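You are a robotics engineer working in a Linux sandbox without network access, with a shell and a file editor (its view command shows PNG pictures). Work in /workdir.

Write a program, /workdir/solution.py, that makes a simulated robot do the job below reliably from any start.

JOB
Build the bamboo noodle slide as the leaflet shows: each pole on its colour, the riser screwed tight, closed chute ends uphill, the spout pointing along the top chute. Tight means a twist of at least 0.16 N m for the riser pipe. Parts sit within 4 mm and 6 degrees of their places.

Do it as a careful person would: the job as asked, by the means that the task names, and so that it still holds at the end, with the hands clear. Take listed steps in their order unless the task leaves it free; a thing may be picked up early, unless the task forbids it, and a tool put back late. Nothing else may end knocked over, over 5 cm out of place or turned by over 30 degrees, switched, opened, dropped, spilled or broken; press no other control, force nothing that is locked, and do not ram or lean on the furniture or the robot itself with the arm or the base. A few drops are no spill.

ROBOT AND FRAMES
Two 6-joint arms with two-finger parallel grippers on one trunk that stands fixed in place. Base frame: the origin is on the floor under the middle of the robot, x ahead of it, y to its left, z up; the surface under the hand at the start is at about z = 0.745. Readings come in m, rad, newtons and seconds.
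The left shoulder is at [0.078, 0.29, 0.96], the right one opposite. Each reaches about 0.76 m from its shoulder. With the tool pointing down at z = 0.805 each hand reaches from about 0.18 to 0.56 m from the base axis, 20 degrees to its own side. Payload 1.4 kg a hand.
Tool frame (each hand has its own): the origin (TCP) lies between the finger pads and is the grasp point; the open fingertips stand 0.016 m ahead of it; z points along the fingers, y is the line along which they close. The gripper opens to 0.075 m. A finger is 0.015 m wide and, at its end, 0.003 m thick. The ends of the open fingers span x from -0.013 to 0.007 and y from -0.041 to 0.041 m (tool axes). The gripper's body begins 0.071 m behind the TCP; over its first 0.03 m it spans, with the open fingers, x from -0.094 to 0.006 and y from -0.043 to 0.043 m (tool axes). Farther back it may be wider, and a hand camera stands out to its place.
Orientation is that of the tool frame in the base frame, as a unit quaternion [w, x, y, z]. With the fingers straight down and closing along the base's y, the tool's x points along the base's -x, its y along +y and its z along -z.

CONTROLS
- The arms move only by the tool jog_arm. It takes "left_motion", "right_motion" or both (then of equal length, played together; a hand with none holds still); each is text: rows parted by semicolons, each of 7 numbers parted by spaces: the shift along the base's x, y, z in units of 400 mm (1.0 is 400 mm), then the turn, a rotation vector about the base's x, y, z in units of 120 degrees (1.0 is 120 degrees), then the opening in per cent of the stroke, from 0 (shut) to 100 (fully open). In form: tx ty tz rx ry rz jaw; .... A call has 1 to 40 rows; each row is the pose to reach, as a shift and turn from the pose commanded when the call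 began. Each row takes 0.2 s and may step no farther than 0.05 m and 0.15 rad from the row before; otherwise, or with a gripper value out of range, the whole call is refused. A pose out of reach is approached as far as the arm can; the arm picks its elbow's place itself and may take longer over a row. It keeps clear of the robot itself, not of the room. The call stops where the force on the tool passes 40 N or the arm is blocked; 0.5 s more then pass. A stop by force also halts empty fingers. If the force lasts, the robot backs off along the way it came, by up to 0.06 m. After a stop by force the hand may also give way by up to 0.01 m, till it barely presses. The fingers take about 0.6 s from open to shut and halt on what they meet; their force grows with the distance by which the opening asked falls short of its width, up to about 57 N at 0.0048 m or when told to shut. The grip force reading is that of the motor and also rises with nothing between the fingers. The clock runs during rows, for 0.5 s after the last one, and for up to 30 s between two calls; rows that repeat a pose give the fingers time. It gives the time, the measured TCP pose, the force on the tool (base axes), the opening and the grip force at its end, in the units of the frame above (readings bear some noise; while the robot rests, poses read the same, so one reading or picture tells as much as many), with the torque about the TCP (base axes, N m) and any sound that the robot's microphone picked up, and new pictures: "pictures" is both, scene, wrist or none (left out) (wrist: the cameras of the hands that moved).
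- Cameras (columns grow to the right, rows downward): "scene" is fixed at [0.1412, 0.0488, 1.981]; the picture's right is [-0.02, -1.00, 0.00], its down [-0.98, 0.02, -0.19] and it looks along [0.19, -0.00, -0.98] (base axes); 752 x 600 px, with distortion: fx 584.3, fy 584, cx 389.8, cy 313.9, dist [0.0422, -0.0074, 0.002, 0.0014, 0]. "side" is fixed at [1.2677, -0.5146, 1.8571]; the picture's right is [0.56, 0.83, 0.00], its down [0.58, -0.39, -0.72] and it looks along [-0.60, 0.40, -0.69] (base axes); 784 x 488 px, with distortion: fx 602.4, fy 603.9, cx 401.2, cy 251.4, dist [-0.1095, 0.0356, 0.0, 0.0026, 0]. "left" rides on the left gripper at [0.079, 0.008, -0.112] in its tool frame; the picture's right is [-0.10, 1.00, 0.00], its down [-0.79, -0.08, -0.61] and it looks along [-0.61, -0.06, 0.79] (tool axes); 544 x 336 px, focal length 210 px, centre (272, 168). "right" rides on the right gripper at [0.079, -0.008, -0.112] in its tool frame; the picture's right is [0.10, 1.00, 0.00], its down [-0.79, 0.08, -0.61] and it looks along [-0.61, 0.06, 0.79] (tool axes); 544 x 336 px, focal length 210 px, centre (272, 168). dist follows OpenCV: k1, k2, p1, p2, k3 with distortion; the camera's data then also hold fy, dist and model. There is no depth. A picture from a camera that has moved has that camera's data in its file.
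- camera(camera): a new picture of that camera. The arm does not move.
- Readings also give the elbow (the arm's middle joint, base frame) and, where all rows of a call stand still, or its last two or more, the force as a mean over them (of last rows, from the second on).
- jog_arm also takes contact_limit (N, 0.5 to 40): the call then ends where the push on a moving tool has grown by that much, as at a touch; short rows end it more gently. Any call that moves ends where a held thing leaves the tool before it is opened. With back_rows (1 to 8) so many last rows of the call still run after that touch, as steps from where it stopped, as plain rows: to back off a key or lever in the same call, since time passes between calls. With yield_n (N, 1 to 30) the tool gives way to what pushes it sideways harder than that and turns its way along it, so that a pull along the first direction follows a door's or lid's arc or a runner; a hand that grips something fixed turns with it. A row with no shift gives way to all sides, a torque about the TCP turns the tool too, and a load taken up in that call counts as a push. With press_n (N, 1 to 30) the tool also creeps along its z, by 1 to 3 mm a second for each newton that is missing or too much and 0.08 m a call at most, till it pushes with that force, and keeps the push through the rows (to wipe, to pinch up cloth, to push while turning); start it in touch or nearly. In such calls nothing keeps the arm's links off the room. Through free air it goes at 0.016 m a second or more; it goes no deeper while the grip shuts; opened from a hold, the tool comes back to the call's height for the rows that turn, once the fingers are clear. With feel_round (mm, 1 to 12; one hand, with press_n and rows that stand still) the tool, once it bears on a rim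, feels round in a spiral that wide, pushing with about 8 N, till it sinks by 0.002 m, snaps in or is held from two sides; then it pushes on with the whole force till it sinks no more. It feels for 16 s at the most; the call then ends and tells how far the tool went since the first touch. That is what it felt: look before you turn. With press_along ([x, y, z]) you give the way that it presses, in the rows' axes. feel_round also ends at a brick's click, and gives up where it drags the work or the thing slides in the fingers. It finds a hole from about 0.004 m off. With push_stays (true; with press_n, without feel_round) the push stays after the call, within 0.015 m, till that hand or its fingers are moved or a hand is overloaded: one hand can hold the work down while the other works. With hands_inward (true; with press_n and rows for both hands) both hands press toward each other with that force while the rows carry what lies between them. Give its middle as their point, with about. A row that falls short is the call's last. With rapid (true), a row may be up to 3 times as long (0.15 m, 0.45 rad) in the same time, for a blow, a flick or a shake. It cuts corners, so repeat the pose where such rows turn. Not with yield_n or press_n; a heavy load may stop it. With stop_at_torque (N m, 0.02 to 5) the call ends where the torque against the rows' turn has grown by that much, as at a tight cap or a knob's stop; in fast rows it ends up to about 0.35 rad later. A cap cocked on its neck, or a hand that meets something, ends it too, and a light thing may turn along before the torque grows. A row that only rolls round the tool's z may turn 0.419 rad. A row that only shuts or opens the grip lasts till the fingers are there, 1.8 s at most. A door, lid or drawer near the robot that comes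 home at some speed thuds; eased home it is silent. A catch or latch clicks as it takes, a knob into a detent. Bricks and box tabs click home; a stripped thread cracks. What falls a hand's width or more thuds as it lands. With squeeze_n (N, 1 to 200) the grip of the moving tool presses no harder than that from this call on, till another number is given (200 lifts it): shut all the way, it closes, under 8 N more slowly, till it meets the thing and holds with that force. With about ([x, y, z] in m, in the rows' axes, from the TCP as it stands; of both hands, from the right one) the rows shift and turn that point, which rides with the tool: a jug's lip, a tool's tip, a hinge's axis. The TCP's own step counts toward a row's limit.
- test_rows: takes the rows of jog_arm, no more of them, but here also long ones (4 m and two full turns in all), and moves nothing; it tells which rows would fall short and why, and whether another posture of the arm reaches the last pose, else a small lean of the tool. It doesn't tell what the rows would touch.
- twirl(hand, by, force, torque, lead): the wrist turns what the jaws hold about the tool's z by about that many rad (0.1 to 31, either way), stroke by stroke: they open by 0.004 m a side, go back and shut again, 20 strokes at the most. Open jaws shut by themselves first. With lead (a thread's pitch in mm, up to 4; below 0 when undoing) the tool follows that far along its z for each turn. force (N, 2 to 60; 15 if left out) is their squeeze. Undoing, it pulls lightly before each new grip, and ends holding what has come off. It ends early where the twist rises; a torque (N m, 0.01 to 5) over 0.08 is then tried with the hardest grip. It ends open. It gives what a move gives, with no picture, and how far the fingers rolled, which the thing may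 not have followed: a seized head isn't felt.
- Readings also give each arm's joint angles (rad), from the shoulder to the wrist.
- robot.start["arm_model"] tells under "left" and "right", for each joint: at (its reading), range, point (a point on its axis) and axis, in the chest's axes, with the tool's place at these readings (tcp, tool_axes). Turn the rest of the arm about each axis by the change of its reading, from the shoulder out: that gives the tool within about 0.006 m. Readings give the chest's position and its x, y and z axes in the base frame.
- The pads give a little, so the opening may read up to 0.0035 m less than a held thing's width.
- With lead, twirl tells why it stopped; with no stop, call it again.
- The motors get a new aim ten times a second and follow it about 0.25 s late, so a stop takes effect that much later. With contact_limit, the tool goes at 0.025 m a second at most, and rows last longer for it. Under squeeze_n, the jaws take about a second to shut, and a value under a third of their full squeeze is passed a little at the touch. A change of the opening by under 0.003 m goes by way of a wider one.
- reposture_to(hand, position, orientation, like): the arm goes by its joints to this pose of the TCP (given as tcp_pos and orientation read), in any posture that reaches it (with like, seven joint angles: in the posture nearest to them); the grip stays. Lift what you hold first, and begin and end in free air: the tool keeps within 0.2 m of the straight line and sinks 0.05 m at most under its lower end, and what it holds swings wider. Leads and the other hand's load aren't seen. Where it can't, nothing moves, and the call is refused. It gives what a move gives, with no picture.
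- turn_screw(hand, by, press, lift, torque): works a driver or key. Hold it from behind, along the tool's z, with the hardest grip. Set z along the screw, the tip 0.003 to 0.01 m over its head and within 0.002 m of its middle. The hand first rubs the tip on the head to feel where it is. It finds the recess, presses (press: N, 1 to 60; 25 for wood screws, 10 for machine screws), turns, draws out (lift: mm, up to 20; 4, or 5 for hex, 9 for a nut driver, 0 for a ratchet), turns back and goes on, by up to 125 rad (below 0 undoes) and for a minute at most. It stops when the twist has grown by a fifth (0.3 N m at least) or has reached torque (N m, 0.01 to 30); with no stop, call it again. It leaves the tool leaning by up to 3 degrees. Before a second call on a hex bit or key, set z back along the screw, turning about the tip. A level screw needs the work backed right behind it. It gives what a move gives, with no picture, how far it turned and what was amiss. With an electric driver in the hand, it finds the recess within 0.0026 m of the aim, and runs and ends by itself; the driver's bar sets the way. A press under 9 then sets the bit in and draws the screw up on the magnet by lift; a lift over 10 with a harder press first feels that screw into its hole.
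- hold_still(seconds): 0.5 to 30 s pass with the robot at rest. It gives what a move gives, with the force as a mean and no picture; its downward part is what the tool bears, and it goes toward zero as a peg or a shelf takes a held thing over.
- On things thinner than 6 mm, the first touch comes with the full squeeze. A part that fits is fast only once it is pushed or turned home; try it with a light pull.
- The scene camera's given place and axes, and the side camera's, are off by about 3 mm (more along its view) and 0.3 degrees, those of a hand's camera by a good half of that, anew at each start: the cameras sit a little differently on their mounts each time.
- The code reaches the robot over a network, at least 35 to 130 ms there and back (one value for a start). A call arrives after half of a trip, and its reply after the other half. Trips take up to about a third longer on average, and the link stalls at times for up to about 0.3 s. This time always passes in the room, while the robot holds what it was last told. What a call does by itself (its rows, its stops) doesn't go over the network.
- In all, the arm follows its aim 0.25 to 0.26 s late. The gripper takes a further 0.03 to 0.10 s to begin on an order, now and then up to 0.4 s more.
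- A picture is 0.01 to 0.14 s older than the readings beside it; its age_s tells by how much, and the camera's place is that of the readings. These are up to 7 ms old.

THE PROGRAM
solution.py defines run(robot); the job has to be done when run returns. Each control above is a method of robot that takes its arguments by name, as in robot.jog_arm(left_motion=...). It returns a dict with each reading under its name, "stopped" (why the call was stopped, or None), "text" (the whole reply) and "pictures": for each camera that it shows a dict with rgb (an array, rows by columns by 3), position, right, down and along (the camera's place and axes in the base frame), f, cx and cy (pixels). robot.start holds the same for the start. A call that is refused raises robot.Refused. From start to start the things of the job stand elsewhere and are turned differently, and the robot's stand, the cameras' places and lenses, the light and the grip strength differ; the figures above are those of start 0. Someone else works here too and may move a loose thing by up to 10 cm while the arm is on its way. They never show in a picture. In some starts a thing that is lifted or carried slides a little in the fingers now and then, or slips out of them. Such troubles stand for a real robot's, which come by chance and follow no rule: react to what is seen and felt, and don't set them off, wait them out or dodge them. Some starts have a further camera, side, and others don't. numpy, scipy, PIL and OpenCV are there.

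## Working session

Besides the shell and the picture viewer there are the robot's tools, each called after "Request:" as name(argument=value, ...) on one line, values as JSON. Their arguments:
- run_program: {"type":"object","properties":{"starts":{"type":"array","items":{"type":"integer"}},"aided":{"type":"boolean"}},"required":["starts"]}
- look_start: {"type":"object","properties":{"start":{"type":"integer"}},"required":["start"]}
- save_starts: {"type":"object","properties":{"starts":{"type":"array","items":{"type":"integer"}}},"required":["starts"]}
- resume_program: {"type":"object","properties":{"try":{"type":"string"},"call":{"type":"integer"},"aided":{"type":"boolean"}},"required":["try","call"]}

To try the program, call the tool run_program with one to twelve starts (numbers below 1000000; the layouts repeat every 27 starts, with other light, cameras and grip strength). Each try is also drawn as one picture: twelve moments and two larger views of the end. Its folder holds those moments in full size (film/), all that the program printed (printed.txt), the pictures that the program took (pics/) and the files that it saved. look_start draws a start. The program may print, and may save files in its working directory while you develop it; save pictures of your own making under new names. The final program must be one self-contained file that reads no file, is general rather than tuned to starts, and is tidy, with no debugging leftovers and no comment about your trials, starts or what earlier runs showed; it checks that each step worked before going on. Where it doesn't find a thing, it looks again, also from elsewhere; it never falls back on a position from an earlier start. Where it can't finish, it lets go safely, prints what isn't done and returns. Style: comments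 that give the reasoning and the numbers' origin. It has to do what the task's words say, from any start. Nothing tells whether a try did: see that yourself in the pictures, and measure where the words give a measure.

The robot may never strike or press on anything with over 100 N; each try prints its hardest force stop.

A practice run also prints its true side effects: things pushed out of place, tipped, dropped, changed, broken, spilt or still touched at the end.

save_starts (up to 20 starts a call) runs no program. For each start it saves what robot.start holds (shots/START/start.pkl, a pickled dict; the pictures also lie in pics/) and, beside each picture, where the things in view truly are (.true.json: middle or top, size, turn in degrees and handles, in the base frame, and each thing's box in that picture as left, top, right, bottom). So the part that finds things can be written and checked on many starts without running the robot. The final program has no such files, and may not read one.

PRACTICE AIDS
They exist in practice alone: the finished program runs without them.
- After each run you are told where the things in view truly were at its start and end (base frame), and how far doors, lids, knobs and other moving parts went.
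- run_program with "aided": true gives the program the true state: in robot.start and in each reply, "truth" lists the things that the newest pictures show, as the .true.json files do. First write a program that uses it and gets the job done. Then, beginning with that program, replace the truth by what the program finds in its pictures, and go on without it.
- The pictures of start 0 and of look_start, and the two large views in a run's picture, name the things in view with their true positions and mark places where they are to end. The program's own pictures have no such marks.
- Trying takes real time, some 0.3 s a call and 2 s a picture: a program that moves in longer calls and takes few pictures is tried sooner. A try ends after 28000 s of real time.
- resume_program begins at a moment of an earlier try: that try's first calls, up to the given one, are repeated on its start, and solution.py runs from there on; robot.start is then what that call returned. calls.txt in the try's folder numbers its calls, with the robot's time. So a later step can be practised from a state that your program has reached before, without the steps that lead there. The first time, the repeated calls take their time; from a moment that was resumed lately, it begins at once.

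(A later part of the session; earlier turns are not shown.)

```bash
cd /workdir; cat m/72_lookout.py
```

```text
# ----------------------------------------------------------------------------------------- looking

def tally(body, views):
    """Edge points of the body that the pictures confirm, and those that they ought to show."""
    return np.sum([view.seen.get(body, (0, 0)) for view in views], 0)


class Lookout(Rig):
    """Finds the things and keeps track of them."""

    def confirm(self, body, views, slack):
        """Whether the pictures show the body where it is believed, or else within the slack of that."""
        hits, count = tally(body, views)
        if hits >= 0.55 * count:
            T = slipped(self.world, body, views, slack)
            if T is None:
                return True
            say('slipped', body.name, untwist(inv(body.pose()) @ T))
        else:
            found = refit(self.world, body, views, slack)
            say('refit', body.name, hits, count, found[1:], untwist(inv(body.pose()) @ found.T))
            if found.edges < max(0.55, hits / count + 0.1):
                return hits >= 0.4 * count
            T = found.T
        T = grounded(self.world, body, views, body.kind.like(T, body.pose()))
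        say('grounded', untwist(inv(body.pose()) @ T))
        body.put(body.parent, T, slack / 50)
        for view in views:
            self.world.observe(view)
        return True

    def overview(self):
        for arm in self.world.arms:
            self.park(arm)
        return self.look(*self.fixed)

    def peer(self, target, **how):
        """A close picture of the point by the nearer hand, or else by the other."""
        for arm in sorted(self.world.arms, key=lambda arm: math.dist(arm.shoulder[:3, 3], target)):
            self.park(self.world.other(arm))
            views = self.glance(arm, target, **how)
            if views:
                break
        return views

    def survey(self):
        """Finds the things from above, then looks at them from close by, which also trues the arms."""
        world = self.world
        left, right = world.arms
        for arm in world.arms:
            self.park(arm)
        find(world, world.board, [self.shoot(name) for name in self.fixed], area=((0.2, -0.25), (0.55, 0.4)))
        if world.board.T is None:
            self.hunt(world.board)
        find_all(world, self.look(*self.fixed))
        if world.rack.T is None:
            self.hunt(world.rack)
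        views = self.look(*self.fixed)
        board, rack = world.board.pose(), world.rack.pose()
        for arm, targets in ((left, apply(board, [(0, 0.1, 0.02), (0.05, 0.4, 0.02), (0.22, 0.25, 0.02), (0.2, 0, 0.02)])),
                             (right, [apply(board, (0, -0.1, 0.02)),
                                      *apply(rack, [(-0.2, 0, 0.04), (0, -0.14, 0.03), (0.11, 0, 0.03), (0.05, 0.14, 0.03)])])):
            for target in targets:
                views += self.glance(arm, target, far=0.4)
            self.park(arm)
        find_all(world, views)
        world.surveying = False
        say('missing', [b.name for b in world.things if b.T is None])

    def follow(self, plate, views):
        """Searches for the board or the rack with all that stands on it. Tells whether it has moved."""
        was, plate.T = plate.T, None
        found = search(self.world, plate, views, area=around(was[:3, 3]), yaws=(heading(was) - 0.6, heading(was) + 0.6))
        plate.T = was
        if not convincing(found) or math.dist(found.T[:3, 3], was[:3, 3]) < 0.008:
            return False
        say('follow', plate.name, untwist(inv(was) @ found.T), found[1:])
        plate.lay(found.T, 0.005, 0.02)
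        self.look(*self.fixed)
        return True

    def check_board(self, views):
        """All ways lead round the board, so nothing moves on while its place is in doubt."""
        board = self.world.board
        if self.confirm(board, views, board.lying(0.008, 0.03)):
            return
        if self.follow(board, views + self.look(*self.fixed)):
            raise Trouble("the board has moved")
        hits, count = tally(board, self.views)
        if hits < 0.2 * count:
            raise Halt("the board is not where it was")

    def locate(self, part, views, area):
        """Searches the area for a part that may have fallen, and makes sure of it from close by."""
        world, middle = self.world, part.kind.shape.middle
        guess, part.lost_at = search_fallen(world, part, views, area), None
        if not convincing(guess, 0.25):
            return False
        at = apply(guess.T, middle)
        close = self.peer(at) + self.peer(at)
        found = search_fallen(world, part, views[-4:] + close, around(at, 0.06))
        mark(world, 'locate')
        say('locate', part.name, at, len(close), found[1:], found.T is not None and (apply(found.T, middle), found.T[:3, 2]))
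        if convincing(found, 0.5):
            part.lay(found.T, 0.003, 0.03)
            part.loosen(part.own(spread(0, 0, 0.001, 0.02, 0.02, 0), shift(*part.middle())))
            part.ends_seen = 0.0
            self.look(*[view.camera.name for view in close[-1:]], *self.fixed)
        return part.T is not None

    def relocate(self, body, views):
        """Searches for a thing that the pictures do not show in its place."""
        world, plates = self.world, (self.world.board, self.world.rack)
        if body.root() in plates and (self.follow(body.root(), views + self.look(*self.fixed)) or body in plates):
            return
        views, site = views + self.overview(), body.site
        for rider in world.known():
            if rider.parent is body:
                rider.put(None, rider.pose(), rider.lying(0.005, 0.05))
                rider.site = None
        body.lose()
        if self.locate(body, views, around(body.lost_at)) and site and site.support.T is not None:
            # It may turn out to be in its site after all.
            if norm(site.miss(body)[:2, 3]) < 0.005 and abs(site.miss(body)[2, 3]) < max(site.depth, 0.01):
                body.put(site.support, body.kind.like(body.pose(), site.pose()), 9 * spread([0.0005] * 3, [0.008] * 3))
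                body.site = site

    def hunt(self, part):
        """Searches for a missing part: from above, then by hand, first where nothing could be seen."""
        world, views = self.world, self.overview()
        cells = np.c_[tuple(grid(*(np.arange(a + 0.03, b, 0.03) for a, b in zip(*BENCH_AREA))))]
        cells = np.c_[cells, level_under(world, cells) + 0.015]
        centre = cells.mean(0) if world.board.T is None else world.board.T[:3, 3]
        want, fresh, area = np.exp(-(norm(cells - centre) / 0.45) ** 4), views, BENCH_AREA
        if world.leaflet.T is not None:
            behind = apply(inv(world.leaflet.T), cells)
            want[(behind[:, 0] > 0) & (np.abs(behind[:, 1]) < 0.23)] = 0
        near = norm(cells[:, None] - cells) < 0.05
        for _ in range(14):
            if fresh and (find(world, part, fresh) or (part.kind.balls is not None and self.locate(part, fresh, area))):
                return
            for view in fresh:
                P = apply(inv(view.T), cells)
                want[view.shows(P) & (world.rays(view, world.scenery()).at(view.pixels(P))[0] > P[:, 2] - 0.01)] *= 0.2
            k = np.argmax(near @ want)
            want[near[k]] *= 0.3
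            fresh, area = self.peer(cells[k], far=0.4), around(cells[k], 0.2)
            say('hunt', part.name, cells[k], len(fresh))
        raise Trouble("the %s is not found" % part.name)

    def examine(self, body):
        """Looks at a thing from close by, and searches for it if it is not there."""
        # It is at its ends that a chute shows whether it has slid.
        for spot in body.kind.balls[[0, -1], :3] if body in self.world.chutes.values() else [body.kind.shape.middle]:
            body.loosen(body.wobble())
            views = self.peer(apply(body.pose(), spot), near=0.16, through=[body])
            say('examine', body.name, tally(body, views))
            if views and not self.confirm(body, views, body.lying(0.012, 0.15) + 25 * body.wobble()):
                self.relocate(body, views)
                break

    def inspect(self):
        """Looks from above whether all is still where it was."""
        views = self.overview()
        low = []  #dev
        for body in self.world.known():
            hits, count = tally(body, views)
            if body in (self.world.board, self.world.rack) and hits < 0.4 * count and self.follow(body, views):
                return self.inspect()
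            low += ['%s %d/%d' % (body.name, hits, count)] * bool(hits < 0.5 * count)  #dev
            if count > 20 and hits < 0.25 * count and body is not self.world.leaflet:
                self.examine(body)
        say('inspect', low)
        for chute in self.world.chutes.values():
            if chute.T is not None and chute.site is None and slid(self.world, chute, views):
                say('slid', chute.name)
                self.relocate(chute, views)
        for part in self.world.things:
            if part.lost_at is not None:
                self.locate(part, views, around(part.lost_at, 0.2))
        for chute in self.world.chutes.values():
            for view in views if chute.T is not None and chute.ends_seen < 4 else []:
                orient(self.world, chute, view)

    def check_chutes(self):
        """Looks at the ends of the loose chutes from close by till it is clear which chute is which,
        and which of its ends is the closed one."""
        world, views = self.world, list(self.views)
        loose = [c for c in world.chutes.values() if c.T is not None and c.site is None]
        ends = sorted((apply(c.pose(), c.kind.balls[end, :3]) for c in loose for end in (0, -1)), key=lambda end: end[0])
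        for end in ends * 2:
            lead, loose = sort_chutes(world, views), [c for c in world.chutes.values() if c.T is not None and c.site is None]
            say('chutes', lead, [c.ends_seen for c in loose])
            if lead > 30 and all(chute.ends_seen > 1.5 for chute in loose):
                return
            for view in self.peer(end, through=loose):
                views.append(view)
                for chute in loose:
                    orient(world, chute, view)
```

```bash
cd /workdir; cat m/75_hands.py m/85_build.py m/90_run.py
```

```text
# ---------------------------------------------------------------------------------------- handling

def over(site, hold, height):
    """The tool's pose that brings its load to this height over the site."""
    return shift(z=height) @ site.pose() @ hold.copy @ inv(hold.arm.load.T)


class Hands(Lookout):
    """Takes parts and puts them down."""

    def check_load(self, arm, *others):
        """Looks how the part lies in the fingers now; it can slide along the pads at any time."""
        part = arm.load
        slack = part.own(spread(0.009, 0.001, 0.009, 0.06, 0.15, 0.03), arm.pose())
        part.loosen(slack / 64)
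        views = self.look(arm.name, *others)
        say('load', part.name, untwist(part.T @ arm.grip.T), tally(part, views), arm.width)
        return tally(part, views)[1] < 60 or self.confirm(part, views, slack)

    def reach_for(self, part, hold):
        """Brings the open fingers round the part. Gives the pose that the tool should have there."""
        arm, grip, planned = hold.arm, hold.grip, part.pose()

        def tool():
            return part.pose() @ hold.copy @ grip.T

        arm.opening = grip.opening
        self.travel(arm, arm.solve(shift(*hold.way_in) @ tool())[0])
        part.loosen(part.lying(0.0015, 0.015))
        views = self.look(arm.name)
        say('pregrasp', part.name, tally(part, views), untwist(inv(planned) @ part.pose()))
        if not self.confirm(part, views, part.lying(0.012, 0.2)):
            self.relocate(part, views)
            raise Trouble("the %s is not where it was" % part.name)
        if norm(apply(part.pose(), part.kind.shape.points) - apply(planned, part.kind.shape.points)).max() > 0.012:
            raise Trouble("the %s has moved" % part.name)
        # It comes in by stages, each of which makes up for the lag of the one before.
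        self.step(arm, shift(*0.55 * hold.way_in) @ tool())
        hits, count = tally(part, self.look(arm.name))
        if count > 20 and hits < 0.3 * count:
            self.retreat(arm, hold.way_in)
            self.relocate(part, self.look(arm.name))
            raise Trouble("the %s has been moved away" % part.name)
        self.step(arm, shift(*0.15 * hold.way_in) @ tool())
        self.settle(arm, tool(), 0.0015)
        say('at', untwist(inv(tool()) @ arm.pose()), arm.force)
        if math.dist(arm.pose()[:3, 3], tool()[:3, 3]) > 0.005:
            self.retreat(arm, hold.way_in)
            raise Trouble("the hand does not get to the %s" % part.name)
        return tool()

    def shove(self, body, hold, way):
        """Slides a thing along the bench and lets go of it there."""
        arm, grip = hold.arm, hold.grip
        self.reach_for(body, hold)
        # The tub has 3 mm of headroom under the shelf. Held fast, it would tilt with the hand and wedge.
        self.jaws(arm, grip.width + 0.005 if body is self.world.tub else 0.0, squeeze_n=200)
        start, push, gone = arm.pose(), 0.0, 0.0
        try:
            # The push grows only as long as the thing does not follow.
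            while gone < norm(way) - 0.003 and push < 22:
                q = arm.solve(shift(*unit(way) * min(gone + 0.008, norm(way))) @ start)[0]
                self.ease(arm, q + arm.give(q, push * unit(way)))
                before, gone = gone, (arm.pose() - start)[:3, 3] @ unit(way)
                say(' shove', push, gone, (arm.pose() - start)[:3, 3] * 1e3, rotvec(arm.pose() @ inv(start)) / DEG, arm.force)
                push += 1.5 * (gone < before + 0.002)
        finally:
            self.ease(arm, arm.q)
            self.jaws(arm, grip.opening)
            body.lay(shift(*(arm.pose() - start)[:2, 3]) @ body.pose(), 0.003, 0.02)
            self.retreat(arm, hold.way_in)
        views = self.look(arm.name, *self.fixed)
        say('SHOVED', body.name, tally(body, views), body.T[:3, 3], heading(body.T))
        if not self.confirm(body, views, body.lying(0.01, 0.06)):
            self.relocate(body, views)

    def take(self, part, hold):
        arm, grip, lies = hold.arm, hold.grip, self.reach_for(part, hold)
        self.jaws(arm, 0.0, squeeze_n=200)
        say('shut', arm.width, grip.width, arm.force)
        # The pads give by up to 3.5 mm.
        if not -0.005 < arm.width - grip.width < 0.003:
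            self.jaws(arm, grip.opening)
            self.retreat(arm, hold.way_in)
            part.loosen(part.lying(0.005, 0.1))
            self.examine(part)
            raise Trouble("the %s does not lie well in the fingers" % part.name)
        # Shutting centres the part and squares it to the pads; along the pads it stays as it was.
        off = untwist(inv(arm.pose()) @ lies) * [1, 0, 1, 0, 1, 0]
        part.put(arm, arm.pose() @ twist(off) @ inv(grip.T), np.zeros((6, 6)))
        part.loosen(part.own(spread(0.0012, 0.0004, 0.0012, 0.03, 0.035, 0.04), arm.pose()))
        arm.load, arm.grip, part.site = part, grip, None
        # The loaded arm sags by a centimetre.
        self.retreat(arm, (RISE + 0.012) * UP)
        self.check_load(arm)

    def watch(self, arm, part, site, extra):
        """Brings this arm's camera to where it best tells how the part stands to its site."""
        world = self.world
        bodies = [part, site.support]
        target = apply(site.pose(), (0, 0, site.depth))
        q = np.vstack([viewpoints(world, arm, target, near, far, 0.03, extra, bodies) for near, far in ((0.13, 0.3), (0.3, 0.5))])[:14]
        A = site.doubt(part) * np.array([1, 1, 0.5, 0.03, 0.03, 0.03 * bool(part.kind.period)])[:, None]
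        left = np.array([world.foresee(arm, posture, bodies, A) for posture in q])
        say('watch', len(q), np.sqrt(np.sort(left)[:1]), np.sqrt(np.trace(A @ world.belief.P @ A.T)))
        return self.travel_to_any(arm, q[np.argsort(left)])

    def put(self, part, site, hold):
        arm, other = hold.arm, self.world.other(hold.arm)
        q, reached = arm.solve(over(site, hold, RISE), 0.01)
        if not reached:
            raise Trouble("the %s lies otherwise in the hand than planned" % part.name)
        self.travel(arm, q)
        eyes = [arm.name]
        if site.support is None:
            self.check_load(arm)
            self.step(arm, over(site, hold, 0.008))
            self.glide(arm, over(site, hold, -0.003), 0.005)
        else:
            site.support.loosen(site.support.wobble())
            self.check_load(arm, *self.fixed)
            self.check_board(self.views)
            self.step(arm, over(site, hold, site.depth + 0.013))
            T = over(site, hold, 0)
            later = [s for q in arm.solve(np.array([T, shift(*hold.way_in) @ T]))[0] for s in arm_solids(arm, q, hold.grip.opening)]
            eyes += [other.name] * self.watch(other, part, site, later)
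            self.insert(site, hold, eyes)
        self.release(arm, site, hold.way_in, eyes)

    def hover(self, site, hold, eyes):
        """Brings the held part to 2 mm over the mouth of its site."""
        arm, part = hold.arm, hold.arm.load
        if not self.check_load(arm, *eyes[1:]):
            raise Trouble("it cannot be seen how the %s lies in the hand" % part.name)
        self.step(arm, over(site, hold, site.depth + 0.008))
        self.look(*eyes)
        # Steps that all lead down keep each joint on one side of its friction.
        for height in (0.0045, 0.002, 0.002, 0.002):
            self.step(arm, over(site, hold, site.depth + height))
            say(' step', site.miss(part)[:3, 3] * 1e3)
            if height < 0.003 and norm(site.miss(part)[:2, 3]) < 0.001:
                break
        A = site.doubt(part)  #dev
        say('hover', site.miss(part)[:2, 2] / DEG, np.sqrt(np.diag(A @ self.world.belief.P @ A.T))[:3] * 1e3)

    def seats(self, site, hold, eyes):
        """Tells whether the hovering part goes home. Pegs and pins find their holes from 2 mm off."""
        arm, part = hold.arm, hold.arm.load
        # What only lies in its place is let go right here. Pressed down, it would slide with the soft arm.
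        if site.depth == 0:
            arm.aimed = arm.q
            return site.miss(part)[2, 3] < 0.006
        self.glide(arm, over(site, hold, site.depth - 0.011), 0.004)
        say(' first', site.miss(part)[:3, 3] * 1e3, arm.force)
        entered = site.miss(part)[2, 3] < site.depth - 0.003
        if site.threaded or not entered:
            return entered
        self.glide(arm, over(site, hold, -0.006), 0.005)
        self.check_load(arm, *eyes[1:])
        say(' down', site.miss(part)[:3, 3] * 1e3, arm.force)
        return site.miss(part)[2, 3] < site.depth / 3

    def insert(self, site, hold, eyes):
        arm, part, target = hold.arm, hold.arm.load, site
        for attempt in range(6):
            self.hover(target, hold, eyes)
            if self.seats(target, hold, eyes):
                return
            # A miss that repeats itself lies in the belief. The aim then goes round the site, 1.2 mm off.
            if attempt < 2:
                aside = math.atan2(*-site.miss(part)[1::-1, 3])
            if attempt and site.depth:
                target = copy.copy(site)
                target.local = site.local @ shift(*0.0012 * turn(2, aside + 2.4 * (attempt - 1))[:2, 0])
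            self.glide(arm, over(site, hold, site.depth + 0.013))
            site.support.loosen(site.support.wobble())
        raise Trouble("the %s does not go in" % part.name)

    def release(self, arm, site, way_out, eyes):
        part = arm.load
        # The command goes back to where the hand is, or the hand would jump as it opens.
        self.ease(arm, arm.q)
        at, arm.load = part.kind.like(part.pose(), site.pose()), None
        self.jaws(arm, arm.grip.opening)
        if site.support:
            part.put(site.support, at, spread([0.002] * 3, 0.02, 0.02, 0.05))
            part.site, slack = site, spread([0.006] * 3, 0.06, 0.06, 0.15)
            site.tries, site.tight, site.passed = site.tries + 1, False, False
        else:
            part.lay(levelled(at, site.pose(), part.kind.shape.middle), 0.002, 0.03)
            slack = part.lying(0.008, 0.2)
        self.retreat(arm, way_out)
        views = self.look(*eyes)
        found = self.confirm(part, views, slack)
        m = site.miss(part)  #dev
        say('RESULT', part.name, 'site' if site.support else 'station', m[:3, 3] * 1e3, rotvec(m) / DEG, tally(part, views), found)
        if not found:
            self.relocate(part, views)
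            raise Trouble("the %s did not stay where it was put" % part.name)

    def let_go(self, arm):
        """The last resort: lowers the load straight down till it rests on something, and opens."""
        height = apply(arm.load.pose(), arm.load.kind.shape.points)[:, 2].min() - TABLE_Z
        with suppress(Trouble):
            self.glide(arm, shift(z=-height) @ arm.pose(), contact_limit=12)
        if arm.load:
            part, arm.load = arm.load, None
            part.put(None, part.pose(), part.lying(0.01, 0.1))
            self.jaws(arm, arm.grip.opening)
        self.retreat(arm, -BACK_OFF * arm.pose()[:3, 2])
# ---------------------------------------------------------------------------------------- building

class Builder(Hands):
    """Works through the leaflet, and after each step looks what is left to do."""

    def __init__(self, robot):
        super().__init__(robot)
        self.steps = leaflet_steps(self.world)
        self.world.steps = self.steps  #dev
        self.rng = np.random.default_rng(0)
        # A fit or a plan that degenerates raises a ValueError; that is a setback like any other.
        self.mishaps = Trouble, robot.Refused, ValueError
        self.goal, self.buried, self.setbacks, self.fumbles = None, None, 0, 0
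        self.shoves, self.preparing = 3, 8     # moves still allowed for the board and for staging the spout

    def open_sites(self):
        """What is left of the first step that is not done."""
        for step in self.steps:
            for site, parts in step:
                for part in parts:
                    if site.passed and part.site is site and not site.fits(part):
                        self.examine(part)
                site.passed = any(site.fits(part) for part in parts)
            todo = [(site, parts) for site, parts in step if not site.passed]
            if todo:
                return todo
        return []

    def audit(self):
        """A last close look at the parts that only lie in their places and may have been nudged since."""
        world = self.world
        for fork in world.forks:
            fork.loosen(spread(0, 0, 0, 0, 0, 0.02))
        for part in (world.strainer, *world.chutes.values(), world.spout):
            if part.site:
                part.loosen(spread(0.0015, 0.0015, 0.0005, 0.01, 0.01, 0.002 / part.kind.shape.radius))
                self.examine(part)
                say('audit', part.name, part.site and part.site.miss(part)[:3, 3] * 1e3)
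        self.overview()

    def choose(self, todo):
        """The next transfer, and the site that it serves."""
        world, whim = self.world, 0.4 * min(self.setbacks, 4)
        for site, parts in todo:
            free = [p for p in parts if p.site is site] or [p for p in parts if p.site is None]
            if all(p.T is None for p in free):
                self.hunt(free[0])
            if free[0] in world.chutes.values():
                self.check_chutes()
            free = [p for p in free if p.T is not None]
            for regrip in (False, True):
                moves = [m for p in free for m in [next_move(world, p, site, self.rng, whim, regrip=regrip)] if m]
                best = min(moves, key=lambda move: move.cost, default=None)
                if best and (best.cost < REGRIP or regrip):
                    return best, site
        # It may lie otherwise than believed. If a second look does not help, it is hemmed in.
        if free and self.setbacks % 2:
            self.buried = free[self.rng.integers(len(free))]
        else:
            for part in [p for p in free if p.site is None][:2]:
                self.relocate(part, [])
        raise Trouble("no hand can bring the %s to its place" % parts[0].name)

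    def unbury(self):
        """A move that helps to get at the part that is hemmed in, and where that move ends; or None."""
        move = self.buried and self.buried.T is not None and dig_out(self.world, self.buried, self.rng)
        if not move or move.part is self.buried:
            self.buried = None
        return (move, move.site) if move else None

    def prepare(self):
        """A move of the spout to where it can be taken from at the end, and that place; or None.

        The finished slide stands between the arms, so a part has to change sides before it is built."""
        world, (site, (spout,)) = self.world, self.steps[-1][0]
        if spout.T is None or self.preparing == 0:
            return None
        self.preparing -= 1
        offers, upright = all_offers(world, spout, self.rng), spout.kind.rests[:1]
        busy = [s._replace(pad=0.02) for b in world.known([spout]) for s in placed(b.kind.solids, b.pose())]
        spots = list(islice(stations(world, spout, upright, self.rng, busy), 300))
        with as_built(self.steps[:-1]):
            final = holds(world, spout, site, offers)
            # By then there will be more room in which to change the grip once more.
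            later = [up for spot in islice(stations(world, spout, upright, self.rng), 300) for up in holds(world, spout, spot, final)]
            for up in sorted(later, key=lambda up: up.cost)[:1]:
                final += [offer._replace(cost=offer.cost + REGRIP + up.cost) for offer in offers if offer.arm is up.arm]
            ups = [(up.cost, spot) for spot in spots for up in holds(world, spout, spot, final)[:1]]
            for here in holds(world, spout, Site(None, spout.pose()), final)[:1]:
                ups = [(cost, spot) for cost, spot in ups if cost + REGRIP < here.cost]
                self.preparing *= bool(ups)
        ups.sort(key=lambda up: up[0])
        ways = [(2 * cost + move.cost, move, spot) for k, (cost, spot) in enumerate(ups[:40])
                for move in [next_move(world, spout, spot, self.rng, regrip=k < 2)] if move]
        return min(ways, key=lambda way: way[0])[1:] if ways else None

    def make_room(self):
        """Slides the board away from the robot if the strainer or the red pole's fork would meet the
        shelf. That takes 3 cm at most. Tells whether it did."""
        world, board = self.world, self.world.board
        x = apply(board.pose(), [(*TUB_SEAT, 0), (*PEGS["red"], 0)])[:, 0]
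        room = min(x - [0.068, 0.036]) - SHELF[1][0]
        if room > 0.005 or self.shoves == 0:
            return False
        self.shoves -= 1
        for hold in holds(world, board, Site(None, board.pose()), all_offers(world, board, self.rng, 0.4 * self.setbacks))[:1]:
            say('PLAN board', room, hold.arm.name, hold.cost, hold.grip.T[:3, 3], hold.grip.T[:3, 2])
            self.park(world.other(hold.arm))
            self.shove(board, hold, np.array([0.016 - room, 0, 0]))
        return True

    def advance(self):
        """Does one transfer. Tells whether there was anything left to do."""
        world = self.world
        if world.surveying:
            self.survey()
            mark(world, 'surveyed')
        part = next((arm.load for arm in world.arms if arm.load), None)
        if part is None:
            self.inspect()
            mark(world, 'cycle')
            todo = self.open_sites()
            if not todo:
                self.audit()
                return bool(self.open_sites())
            if self.make_room():
                return True
            if world.riser.site is todo[0][0]:
                Wrench(self, world.riser.site).screw()
                self.setbacks = 0
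                return True
            move, self.goal = self.unbury() or self.prepare() or self.choose(todo)
            part, hold = move.part, move.hold.before
            say('PLAN', part.name, hold.arm.name, 'direct' if move.site is self.goal else move.site.local[:3, 3], '%.2f' % move.cost, hold.grip.T[:3, 3], hold.grip.T[:3, 2], hold.grip.width)
            self.park(world.other(hold.arm))
            if hold.slide.any():
                self.shove(part, hold, hold.slide)
                return True
            self.take(part, hold)
            self.fumbles = 0
        else:
            self.check_board(self.look(*self.fixed))
        # The way on is planned afresh for the grip as it has turned out.
        move = next_move(world, part, self.goal, self.rng, direct=self.fumbles < 2)
        if move is None:
            raise Trouble("there is no place for the %s" % part.name)
        say('then', 'direct' if move.site is self.goal else move.site.local[:3, 3], '%.2f' % move.cost)
        self.fumbles += 1
        self.put(part, move.site, move.hold)
        if move.site.support:
            self.setbacks = 0
        return True

    def build(self):
        # Without mishaps some 25 transfers are needed.
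        for _ in range(100):
            try:
                if self.setbacks > 11 or not self.advance():
                    return
            except self.mishaps as trouble:
                say('TROUBLE', trouble)
                note(traceback.format_exc() * (not isinstance(trouble, Trouble)))  #dev
                print(trouble)
                if isinstance(trouble, Halt):
                    return
                self.setbacks += 1

    def finish(self):
        """Sets down what is still held, takes the hands away and tells what is not done."""
        for arm in self.world.arms:
            with suppress(*self.mishaps):
                move = arm.load and next_move(self.world, arm.load, self.goal, self.rng, direct=False)
                if move:
                    self.put(move.part, move.site, move.hold)
            with suppress(*self.mishaps):
                if arm.load:
                    self.let_go(arm)
                self.park(arm)
        left = [parts[0].name for step in self.steps for site, parts in step if not any(site.fits(p) for p in parts)]
        print("not in place: " + ", ".join(left) if left else "the slide is built")
def run(robot):
    builder = Builder(robot)
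    builder.build()
    builder.finish()
```

```bash
cd /workdir; cat m/30_belief.py m/55_sites.py m/50_world.py
```

```text
# ------------------------------------------------------------------------------------------ belief

class Belief:
    """The joint covariance of all small errors; each node keeps its own best values."""

    def __init__(self):
        self.P = np.zeros((0, 0))
        self.nodes = []

    def enrol(self, node, covariance):
        n, k = len(self.P), len(covariance)
        self.P = np.pad(self.P, (0, k))
        self.P[n:, n:] = covariance
        self.nodes.append(node)
        return slice(n, n + k)

    def correct(self, step):
        for node in self.nodes:
            node.correct(step[node.index])


class Body:
    """A thing or a camera, with its pose T in its parent's frame (None: the base frame)."""

    def __init__(self, belief, name, kind=None):
        self.belief, self.name, self.kind = belief, name, kind
        self.index = belief.enrol(self, np.zeros((6, 6)))
        self.parent, self.T = None, None       # T is None as long as the thing is not found
        self.site = None                       # the site that it was put into
        self.lost_at = None                    # where it went missing, till it has been searched for there
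        self.ends_seen = 0.0                   # for a chute: the evidence for which end is the closed one

    def put(self, parent, T, covariance):
        """Starts afresh from this pose in the base frame; the covariance is in the body's frame."""
        self.parent, self.T = parent, T if parent is None else inv(parent.pose()) @ T
        P = self.belief.P
        P[self.index, :] = P[:, self.index] = 0
        P[self.index, self.index] = covariance

    def lay(self, T, slide, swing):
        """Starts afresh from a pose in which it lies on a level surface."""
        self.put(None, T, np.zeros((6, 6)))
        self.loosen(self.lying(slide, swing))

    def lose(self):
        self.lost_at = self.middle()
        self.parent = self.T = self.site = None

    def loosen(self, covariance):
        self.belief.P[self.index, self.index] += covariance

    def correct(self, step):
        if self.T is not None and step.any():
            self.T = self.T @ twist(step * [1, 1, 1, 1, 1, self.kind is None or self.kind.period > 0])

    def pose(self):
        return self.T if self.parent is None else self.parent.pose() @ self.T

    def middle(self):
        return apply(self.pose(), self.kind.shape.middle)

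    def root(self):
        """The lowest of the things that it is stacked on."""
        return self.parent.root() if isinstance(self.parent, Body) and self.T is not None else self

    def on_root(self):
        return np.eye(4) if self.root() is self else self.parent.on_root() @ self.T

    def jacobian(self):
        """How the state moves the body, as a twist about the base frame's origin."""
        J = np.zeros((6, len(self.belief.P))) if self.parent is None else self.parent.jacobian()
        J[:, self.index] += adjoint(self.pose())
        return J

    def own(self, covariance, frame):
        """A covariance about the given frame, expressed in the body's own."""
        A = adjoint(inv(self.pose()) @ frame)
        return A @ covariance @ A.T

    def lying(self, slide, swing):
        """Covariance of a thing that rests on a level surface."""
        return self.own(spread(slide, slide, 0.0003, 0.004, 0.004, swing), shift(*self.middle()))

    def wobble(self):
        """Covariance of what a touch does to it: a part rocks in its seat, the board slides."""
        return spread(0.0005, 0.0005, 0.0001, 0.008, 0.008, 0.0) if self.parent else self.lying(0.0005, 0.002)


# --------------------------------------------------------------------------------------------- arm

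# The chain of robot.start["arm_model"]: each joint's axis and its place on the link before.
AXES = (2, 1, 1, 1, 0, 2)
LINKS = [shift(), shift(0.02), shift(z=0.264), shift(-0.06, 0, 0.245), shift(z=0.074), shift()]
TOOL = shift(0.044, 0, 0.1663)
LOWEST = np.array([-2.58, -1.5359, 0.0349, -1.5359, -1.5359, -2.0595])
HIGHEST = np.array([2.58, 2.0595, 3.0543, 1.5359, 1.5359, 2.0595])
STIFFNESS = np.array([80, 80, 80, 10, 10, 10])          # N m per rad: the torque read over the lag

# A finger is a slim pyramid with its flat front at x = 0.007: z, x of its back edge, thickness.
FINGER = np.array([(-0.066, -0.09, 0.024), (-0.056, -0.065, 0.025), (-0.04, -0.043, 0.0187),
                   (-0.022, -0.031, 0.0109), (-0.004, -0.02, 0.0052), (0.008, -0.0107, 0.0036),
                   (0.0141, -0.0045, 0.0021)])

# The rest of the arm as rods (link, from, to, radius); link 6 is the tool.
RODS = [(2, (0, -0.015, 0), (0, 0.015, 0), 0.05), (2, (-0.06, 0, 0.02), (-0.06, 0, 0.24), 0.04),
        (3, (0, 0, 0), (0, 0, 0.04), 0.044), (3, (-0.07, 0, 0.074), (0, 0, 0.074), 0.038),
        (6, (-0.044, 0, -0.16), (-0.044, 0, -0.1), 0.034), (6, (-0.01, 0, -0.115), (0.07, 0, -0.118), 0.009),
        (6, (0.083, 0, -0.118), (0.088, 0, -0.122), 0.02)]
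UPPER_ARM = (1, (0, 0, -0.06), (0, 0, 0.264), 0.048)


def finger_shape(side):
    rings = [[(0.007, 0, z), (0.007, side * t, z), (back, side * 0.002, z), (back, 0, z)][::side]
             for z, back, t in FINGER]
    return Shape(loft(rings, ["robot"] * len(FINGER), ["robot"] * 2))


def finger_balls():
    """Balls of the finger on the +y side when the jaws are shut."""
    balls = []
    for z in (0.0135, 0.007, 0.0, -0.009, -0.019, -0.031, -0.044, -0.058):
        back, thick = (np.interp(z, FINGER[:, 0], FINGER[:, k]) for k in (1, 2))
        for share in (0.0, 1.0) if z > 0.005 else (0.0, 0.5, 1.0):
            r = max(thick * (1 - 0.6 * share) / 2, 0.0022)
            balls.append(((0.007 - r) * (1 - share) + (back + r) * share, r, z, r))
    return np.array(balls)


FINGER_SHAPES = {side: finger_shape(side) for side in (1, -1)}
FINGER_BALLS = finger_balls()
# The palm, and the fingers' slide along its back edge, which is what comes lowest on a tilted hand.
PALM_BALLS = np.vstack([[(x, y, -0.081, 0.016) for x in np.linspace(-0.08, -0.008, 4) for y in (-0.034, -0.012, 0.012, 0.034)],
                        beads((-0.092, -0.036, -0.066), (-0.092, 0.036, -0.066), 0.01)])
PALM_SHAPE = Shape(box((-0.09, -0.043, -0.1), (0.011, 0.043, -0.066), "robot"))
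ROD_SHAPES = [(link, Shape(moved(along(a, b), rod(r, -math.dist(a, b) / 2 - r, math.dist(a, b) / 2 + r, "robot", 8))))
              for link, a, b, r in RODS + [UPPER_ARM]]


def hand_balls(opening):
    """The hand in the tool frame; the fingers come first."""
    finger = FINGER_BALLS + [0, opening / 2, 0, 0]
    return np.vstack([finger, finger * [1, -1, 1, 1], PALM_BALLS] + [beads(*r[1:]) for r in RODS if r[0] == 6])


def weight_torques(q):
    """Rough torque of the arm's own weight on each joint; it bends the arm a little."""
    a2, a3, a4 = np.moveaxis(np.cumsum(q[..., 1:4], -1), -1, 0)
    t4 = np.sin(a4) * (0.92 + 0.47 * np.cos(q[..., 4]))
    t3 = t4 + 4.4 * np.sin(a3) - 1.25 * np.cos(a3)
    return np.stack([0 * t3, t3 + 7.4 * np.sin(a2), t3, t4, 0.47 * np.sin(q[..., 4]) * np.cos(a4), 0 * t3], -1)


class Arm:
    """One arm: the readings q, and how the true joints differ from them."""

    OFFSET, FLEX, PLAY, SLOP, BASE = (slice(k, k + 6) for k in range(0, 30, 6))
    SLOP_SIGMA = np.array([0.0016, 0.001, 0.001, 0.002, 0.002, 0.002])

    def __init__(self, belief, name):
        self.belief, self.name = belief, name
        self.side = 1 if name == "left" else -1
        self.shoulder = shift(0.06, 0.3 * self.side, 0.96)
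        # The hand is said to be off by 2 to 6 degrees, most of which sits in the light wrist joints.
        self.errors = np.zeros(30)
        self.errors[self.FLEX] = 0, 0.0006, 0.0005, 0.008, 0.01, 0
        self.errors[self.PLAY] = -0.0007, 0, 0, 0, -0.0011, -0.0017
        self.index = belief.enrol(self, spread(
            (0.012, 0.012, 0.015, 0.04, 0.04, 0.04), (0, 0.0003, 0.0003, 0.004, 0.005, 0),
            (0.001, 0, 0, 0.0007, 0.001, 0.001), self.SLOP_SIGMA, [0.005] * 3, [0.007] * 3))
        self.q, self.lean = None, np.zeros(6)   # lean: the side of its play that each joint lies on
        self.width, self.force, self.moment = STROKE, np.zeros(3), np.zeros(3)
        self.aimed, self.opening = None, STROKE     # the readings and the opening last asked for
        self.load, self.grip = None, None

    def chain(self, q):
        frames, T = [], self.shoulder
        for j, (axis, link) in enumerate(zip(AXES, LINKS)):
            T = T @ link @ turn(axis, q[..., j])
            frames.append(T)
        return np.stack(frames + [T @ TOOL], -3)

    def as_read(self, q):
        return self.chain(q)[..., 6, :, :]

    def base(self):
        return self.shoulder @ twist(self.errors[self.BASE]) @ inv(self.shoulder)

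    def bend(self, q):
        e = self.errors
        return e[self.OFFSET] + e[self.FLEX] * weight_torques(q) + e[self.PLAY] * self.lean + e[self.SLOP]

    def links(self, q):
        return self.base() @ self.chain(q + self.bend(q))

    def pose(self):
        return self.links(self.q)[6]

    def solve(self, T, margin=0.04):
        """Readings that truly bring the tool to T, and whether they keep off the joints' stops."""
        T = inv(self.base() @ self.shoulder) @ T @ inv(TOOL)
        w = T[..., :3, 3]
        q1 = np.arctan2(w[..., 1], w[..., 0])
        M = turn(2, -q1) @ T
        pitch = wrap(np.arctan2(M[..., 0, 2], M[..., 2, 2]) - PI / 2) + PI / 2
        r, z = M[..., 0, 3] - 0.02 - 0.074 * np.sin(pitch), w[..., 2] - 0.074 * np.cos(pitch)
        upper, fore, crank = 0.264, math.hypot(0.06, 0.245), math.atan2(0.06, 0.245)
        cosine = (r * r + z * z - upper ** 2 - fore ** 2) / (2 * upper * fore)
        elbow = np.arccos(np.clip(cosine, -1, 1))
        q2 = np.arctan2(r, z) - np.arctan2(fore * np.sin(elbow), upper + fore * np.cos(elbow))
        q = np.stack([q1, q2, elbow + crank, pitch - q2 - elbow - crank,
                      -np.arcsin(np.clip(M[..., 1, 2], -1, 1)), np.arctan2(M[..., 1, 0], M[..., 1, 1])], -1)
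        q = q - self.bend(q - self.bend(q))
        return q, (q[..., 2] > crank + 0.15 + 3 * margin) & (elbow > 0) & (self.slack(q) > margin) & (M[..., 0, 3] > 0.065)

    @staticmethod
    def slack(q):
        return np.minimum(q - LOWEST, HIGHEST - q).min(-1)

    def screws(self, frames):
        """Twist about the base frame's origin that each joint causes."""
        axes = np.array([frames[j][:3, axis] for j, axis in enumerate(AXES)])
        return np.c_[np.cross(frames[:6, :3, 3], axes), axes].T

    def give(self, q, force):
        """How far the command has to lead the joints for the tool to push with this force."""
        frames = self.chain(q)
        return force @ (adjoint(shift(*-frames[6][:3, 3])) @ self.screws(frames))[:3] / STIFFNESS

    def jacobian(self):
        S = self.screws(self.links(self.q))
        J = np.zeros((6, len(self.belief.P)))
        J[:, self.index] = np.hstack([S, S * weight_torques(self.q), S * self.lean, S, adjoint(self.shoulder)])
        return J

    def correct(self, step):
        self.errors += step

    def read(self, reply):
        j, s = reply[self.name + "_joint angles"], -self.side
        q = np.array([s * j[0], j[1], j[3], j[4], s * (j[5] - PI / 2), s * j[6]])
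        # Angles come rounded to 1 mrad, the tool's place to 0.1 mm: the latter sharpens the former.
        frames = self.chain(q)
        J = (adjoint(shift(*-frames[6][:3, 3])) @ self.screws(frames))[:3]
        q += J.T @ np.linalg.solve(J @ J.T + 0.01 * np.eye(3), reply[self.name + "_tcp_pos"] - frames[6][:3, 3])
        if self.q is None:
            self.aimed = q
        elif np.abs(q - self.q).max() > 0.0015:
            # What the model leaves out changes as the joints travel, so it is forgotten bit by bit.
            self.lean = np.clip(self.lean + (q - self.q) / 0.01, -1, 1)
            keep = np.exp(-np.abs(q - self.q) / 0.3 - np.abs(q - self.q).max() / 0.6 - 0.02)
            k, P = np.arange(self.index.start, self.index.stop)[self.SLOP], self.belief.P
            self.errors[self.SLOP] *= keep
            P[k, :] *= keep[:, None]
            P[:, k] *= keep
            P[k, k] += (1 - keep ** 2) * self.SLOP_SIGMA ** 2
        self.q, self.width = q, reply[self.name + "_gripper_width"]
        self.force = np.array(reply.get(self.name + "_mean force", reply[self.name + "_wrist_force"]))
        self.moment = np.array(reply[self.name + "_moment"])

    def fingers(self):
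        return [(FINGER_SHAPES[s], self.pose() @ shift(y=s * self.width / 2)) for s in (1, -1)]

    def hull(self, with_camera):
        frames = self.links(self.q)
        shapes = ROD_SHAPES if with_camera else ROD_SHAPES[:-3] + ROD_SHAPES[-1:]
        return [(PALM_SHAPE, frames[6])] + [(shape, frames[link]) for link, shape in shapes]


# ------------------------------------------------------------------------------------------- sites

class Site:
    """Where a part belongs: a pose on a support, and how far it slides down into it. Along the guided
    axes a peg or a fork leaves it no choice."""

    def __init__(self, support, local, depth=0.0, guided=(0, 1), threaded=False):
        self.support, self.local, self.depth, self.guided, self.threaded = support, local, depth, guided, threaded
        self.tries, self.tight, self.passed = 0, False, False

    def pose(self):
        return self.local if self.support is None else self.support.pose() @ self.local

    def on_board(self):
        """Its pose if all that lies under it were exactly in place."""
        return self.support.site.on_board() @ self.local if self.support.site else self.pose()

    def miss(self, part, frame=None):
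        """The part's pose in the site's frame, turned to the nearest of the ways that look alike."""
        return part.kind.like(inv(self.pose() if frame is None else frame) @ part.pose(), np.eye(4))

    def fits(self, part):
        """The task allows 4 mm and 6 degrees. Some of that is kept for errors of sight: less with each
        try, and none once the part has passed. Along a guided axis half of a miss is such an error."""
        if part.site is not self or self.threaded:
            return part.site is self and self.tight
        kept, middle = 0 if self.passed else max(1.2 - 0.2 * self.tries, 0), part.kind.shape.middle
        misses = np.array([self.miss(part), self.miss(part, self.on_board())])
        off = (apply(misses, middle) - middle) * [0.5 if axis in self.guided else 1 for axis in range(3)]
        return norm(off).max() < 0.004 - 0.0015 * kept and norm(rotvec(misses)).max() < (6 - 1.5 * kept) * DEG

    def doubt(self, part):
        """How the state moves the part against the site, as a twist about the part's foot."""
        J = part.jacobian() - (0 if self.support is None else self.support.jacobian())
        return adjoint(inv(part.pose())) @ J


# The leaflet's chutes in its order: the upper and the lower fork that each lies in, and how far the foot
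# of its closed end stands out uphill of the upper one, as measured in the leaflet's plan.
RUNS = {"medium": ("red", "post", 0.0487), "short": ("blue", "white", 0.0358), "long": ("yellow", "black", 0.0539)}


def chute_place(size):
    upper, lower, overhang = RUNS[size]
    a, b = (np.r_[PEGS.get(k, POST), POLE_LONG.get(k, POST_HIGH) + SADDLE_HIGH] for k in (upper, lower))
    slope = math.asin(unit(a - b)[2])
    # It rests on the downhill edge of each saddle, 11 mm from the saddle's middle.
    frame = shift(*a + 0.011 * math.tan(slope) * UP) @ turn(2, math.atan2(*(b - a)[1::-1])) @ turn(1, slope)
    return frame @ shift(CHUTE_LONG[size] / 2 - overhang / math.cos(slope))


@contextmanager
def as_built(steps):
    """Lets the parts of these steps seem to be in their sites for a while."""
    pairs = [(site, parts[k % len(parts)]) for step in steps for k, (site, parts) in enumerate(step)]
    now = [(part.parent, part.T) for _, part in pairs]
    for site, part in pairs:
        part.parent, part.T = site.support, site.local
    yield
    for (_, part), (parent, T) in zip(pairs, now):
        part.parent, part.T = parent, T


def leaflet_steps(world):
    """The leaflet's steps in order. Each lists its sites, and for each site the parts that fit it."""
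    board = world.board
    riser = [(Site(board, shift(*STUD, FLANGE_HIGH), STUD_HIGH - FLANGE_HIGH, threaded=True), [world.riser])]
    # The tall poles stand farthest away and come first, so that no hand has to reach over a near one.
    order = sorted(PEGS, key=POLE_LONG.get, reverse=True)
    ways = {c: turn(2, heading(chute_place(size))) for size, run in RUNS.items() for c in run[:2]}
    poles = [(Site(board, shift(*PEGS[c]), PEG_HIGH), [world.poles[c]]) for c in order]
    forks = [(Site(world.poles[c], shift(z=POLE_LONG[c]) @ ways[c], PIN_HIGH), world.forks) for c in order]
    # The tub has 4 mm of play between its cleats, and so has the strainer, which hangs by its rim.
    tub = [(Site(board, shift(*TUB_SEAT), 0.0, ()), [world.tub])]
    strainer = [(Site(world.tub, shift(z=TUB_HIGH - STRAINER_HIGH + RIM_THICK), 0.0, ()), [world.strainer])]
    chutes = [[(Site(board, chute_place(size), 0.0, (1,)), [world.chutes[size]])] for size in RUNS]
    spout = [(Site(world.riser, shift(z=RISER_LONG) @ turn(2, heading(chute_place("long"))), NIPPLE_HIGH), [world.spout])]
    return [riser, poles, forks, tub, strainer, *chutes, spout]
# ------------------------------------------------------------------------------------------- world

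BENCH_SHAPE = Shape(box((0.15, -0.7, 0.7), (0.85, 1.0, TABLE_Z), "bench"))
SHELF = (-0.2, -0.44, 0.796), (0.166, 0.44, 0.858)      # the arms stand on it; it overhangs the bench
SHELF_SHAPE = Shape(box(*SHELF, "robot"))


class World:
    """The robot and the things around it, as far as they are known."""

    def __init__(self, start):
        self.belief = belief = Belief()
        self.arms = [Arm(belief, "left"), Arm(belief, "right")]
        self.read(start)
        self.surveying = True
        self.cameras = {}
        for name, picture in start["pictures"].items():
            camera = self.cameras[name] = Body(belief, name)
            camera.grey, camera.greys, camera.looks = None, [], 0
            arm = {a.name: a for a in self.arms}.get(name)
            if arm:
                mount = inv(arm.as_read(arm.q)) @ given_pose(picture)
                camera.put(arm, arm.pose() @ mount, spread([0.002] * 3, [0.003] * 3))
                arm.camera = camera
            else:
                camera.put(None, given_pose(picture), spread(0.003, 0.003, 0.005, [0.004] * 3))
        self.board, self.rack, self.leaflet, self.riser, self.tub, self.strainer, self.spout = (
            Body(belief, name, kind()) for name, kind in (
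                ("board", board_kind), ("rack", rack_kind), ("leaflet", leaflet_kind), ("riser", riser_kind),
                ("tub", tub_kind), ("strainer", strainer_kind), ("spout", spout_kind)))
        self.poles = {c: Body(belief, c + " pole", pole_kind(c)) for c in PEGS}
        self.chutes = {s: Body(belief, s + " chute", chute_kind(s)) for s in CHUTE_LONG}
        self.forks = [Body(belief, "fork", fork_kind()) for _ in PEGS]
        self.things = [self.board, self.rack, self.leaflet, self.riser, self.tub, self.strainer, self.spout,
                       *self.poles.values(), *self.chutes.values(), *self.forks]
        for name, pipe in {**self.poles, "riser": self.riser}.items():
            pipe.parent, pipe.T = self.rack, shift(*RACK_SLOTS[name], RACK_THICK)
            pipe.loosen(spread(0.0007, 0.0007, 0.0003, 0.008, 0.008, 0))

    def read(self, reply):
        for arm in self.arms:
            arm.read(reply)

    def other(self, arm):
        return self.arms[arm is self.arms[0]]

    def known(self, but=()):
        return [b for b in self.things if b.root().T is not None and b not in but]

    def robot_shapes(self, camera):
        fingers = [f for arm in self.arms for f in arm.fingers()]
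        return fingers + [s for arm in self.arms for s in arm.hull(arm is not camera.parent)]

    def rays(self, view, first):
        return Rays(view, first + view.robot + [(BENCH_SHAPE, np.eye(4)), (SHELF_SHAPE, np.eye(4))])

    def scenery(self, but=()):
        return [(b.kind.shape, b.pose()) for b in self.known(but)]

    def balance(self, view):
        """Learns the camera's colour for the bench: the commonest near-grey where it should be."""
        bare = self.rays(view, self.scenery()).image(6)[1] == BENCH
        L = np.log(cv2.blur(view.rgb, (3, 3))[::6, ::6][bare] + 4)
        chroma, middle = -np.diff(L), np.zeros(2)
        for width in (0.22, 0.12, 0.07):
            near = (norm(chroma - middle) < width) & (L[:, 1] > 3.6) & (L[:, 1] < 5.2)
            if near.sum() < 30:
                break
            middle = np.median(chroma[near], 0)
        else:
            level = np.percentile(L[near, 1], 60)
            view.camera.greys.append((near.sum(), level + middle[0], level, level - middle[1]))
        greys = np.array(view.camera.greys or [(1, 4.4, 4.4, 4.4)])
        view.camera.grey = np.average(greys[:, 1:], 0, greys[:, 0]).astype(np.float32)

    def view(self, name, picture):
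        view = View(picture, self.cameras[name])
        view.robot, view.camera.lens = self.robot_shapes(view.camera), view
        if len(view.camera.greys) < 8:
            self.balance(view)
        return view

    def observe(self, view):
        """Corrects the whole belief by a picture of the present moment."""
        camera, belief, bodies = view.camera, self.belief, self.known()
        taken = np.zeros(len(belief.P))
        camera.looks += 1
        reach, doubted = 30, set()
        for last in (False, False, False, True):
            view.T, view.robot = camera.pose(), self.robot_shapes(camera)
            shapes = self.scenery()
            rays = self.rays(view, shapes)
            nodes = list(enumerate(bodies))
            if camera.parent and camera.looks <= 4:
                # Its own fingers show how a hand's camera sits on its mount.
                first = len(bodies) + 2 * self.arms.index(camera.parent)
                nodes += [(first, camera.parent), (first + 1, camera.parent)]
            pairs = [(node, Trace(rays, i, *(shapes + view.robot)[i])) for i, node in nodes if node not in doubted]
            pairs = [(node, trace) for node, trace in pairs if trace.count >= 8]
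            if not pairs:
                return view
            back, moves = adjoint(inv(view.T)), camera.jacobian()
            step, loss, ys = align([t for _, t in pairs], [back @ (node.jacobian() - moves) for node, _ in pairs],
                                   belief.P, taken, reach)
            belief.correct(step - taken)
            taken = step
            widest = max(trace.reach for _, trace in pairs)
            reach = max(2, widest / 3)
            for (node, trace), y in zip(pairs, ys):
                hits, count = trace.confirmed(y)
                view.seen[node] = hits, count
            failed = {node for node, _ in pairs if node in bodies and view.seen[node][0] < 0.3 * view.seen[node][1]}
            if widest < 4:
                if not failed:
                    break
                doubted |= failed
        belief.P -= loss
        belief.P = (belief.P + belief.P.T) / 2
        view.T = camera.pose()
        return view

    def foresee(self, arm, q, bodies, A):
        """The variance of A times the state that would be left after a look from this posture."""
        camera, known, P = arm.camera, self.known(), self.belief.P
        now, arm.q = arm.q, q
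        view = copy.copy(camera.lens)
        view.T, view.robot = camera.pose(), self.robot_shapes(camera)
        rays, moves = self.rays(view, self.scenery()), camera.jacobian()
        arm.q = now
        for body in bodies:
            trace = Trace(rays, known.index(body), body.kind.shape, body.pose())
            if trace.count >= 8:
                JP = np.pad(adjoint(inv(view.T)) @ (body.jacobian() - moves), ((0, 1), (0, 0)))
                S, JP = JP @ P @ JP.T + trace.floor, JP @ P
                H = (trace.J.T * trace.weight * trace.telling / 2) @ trace.J
                P = P - JP.T @ np.linalg.solve(np.eye(7) + H @ S, H) @ JP
        return np.trace(A @ P @ A.T)
```

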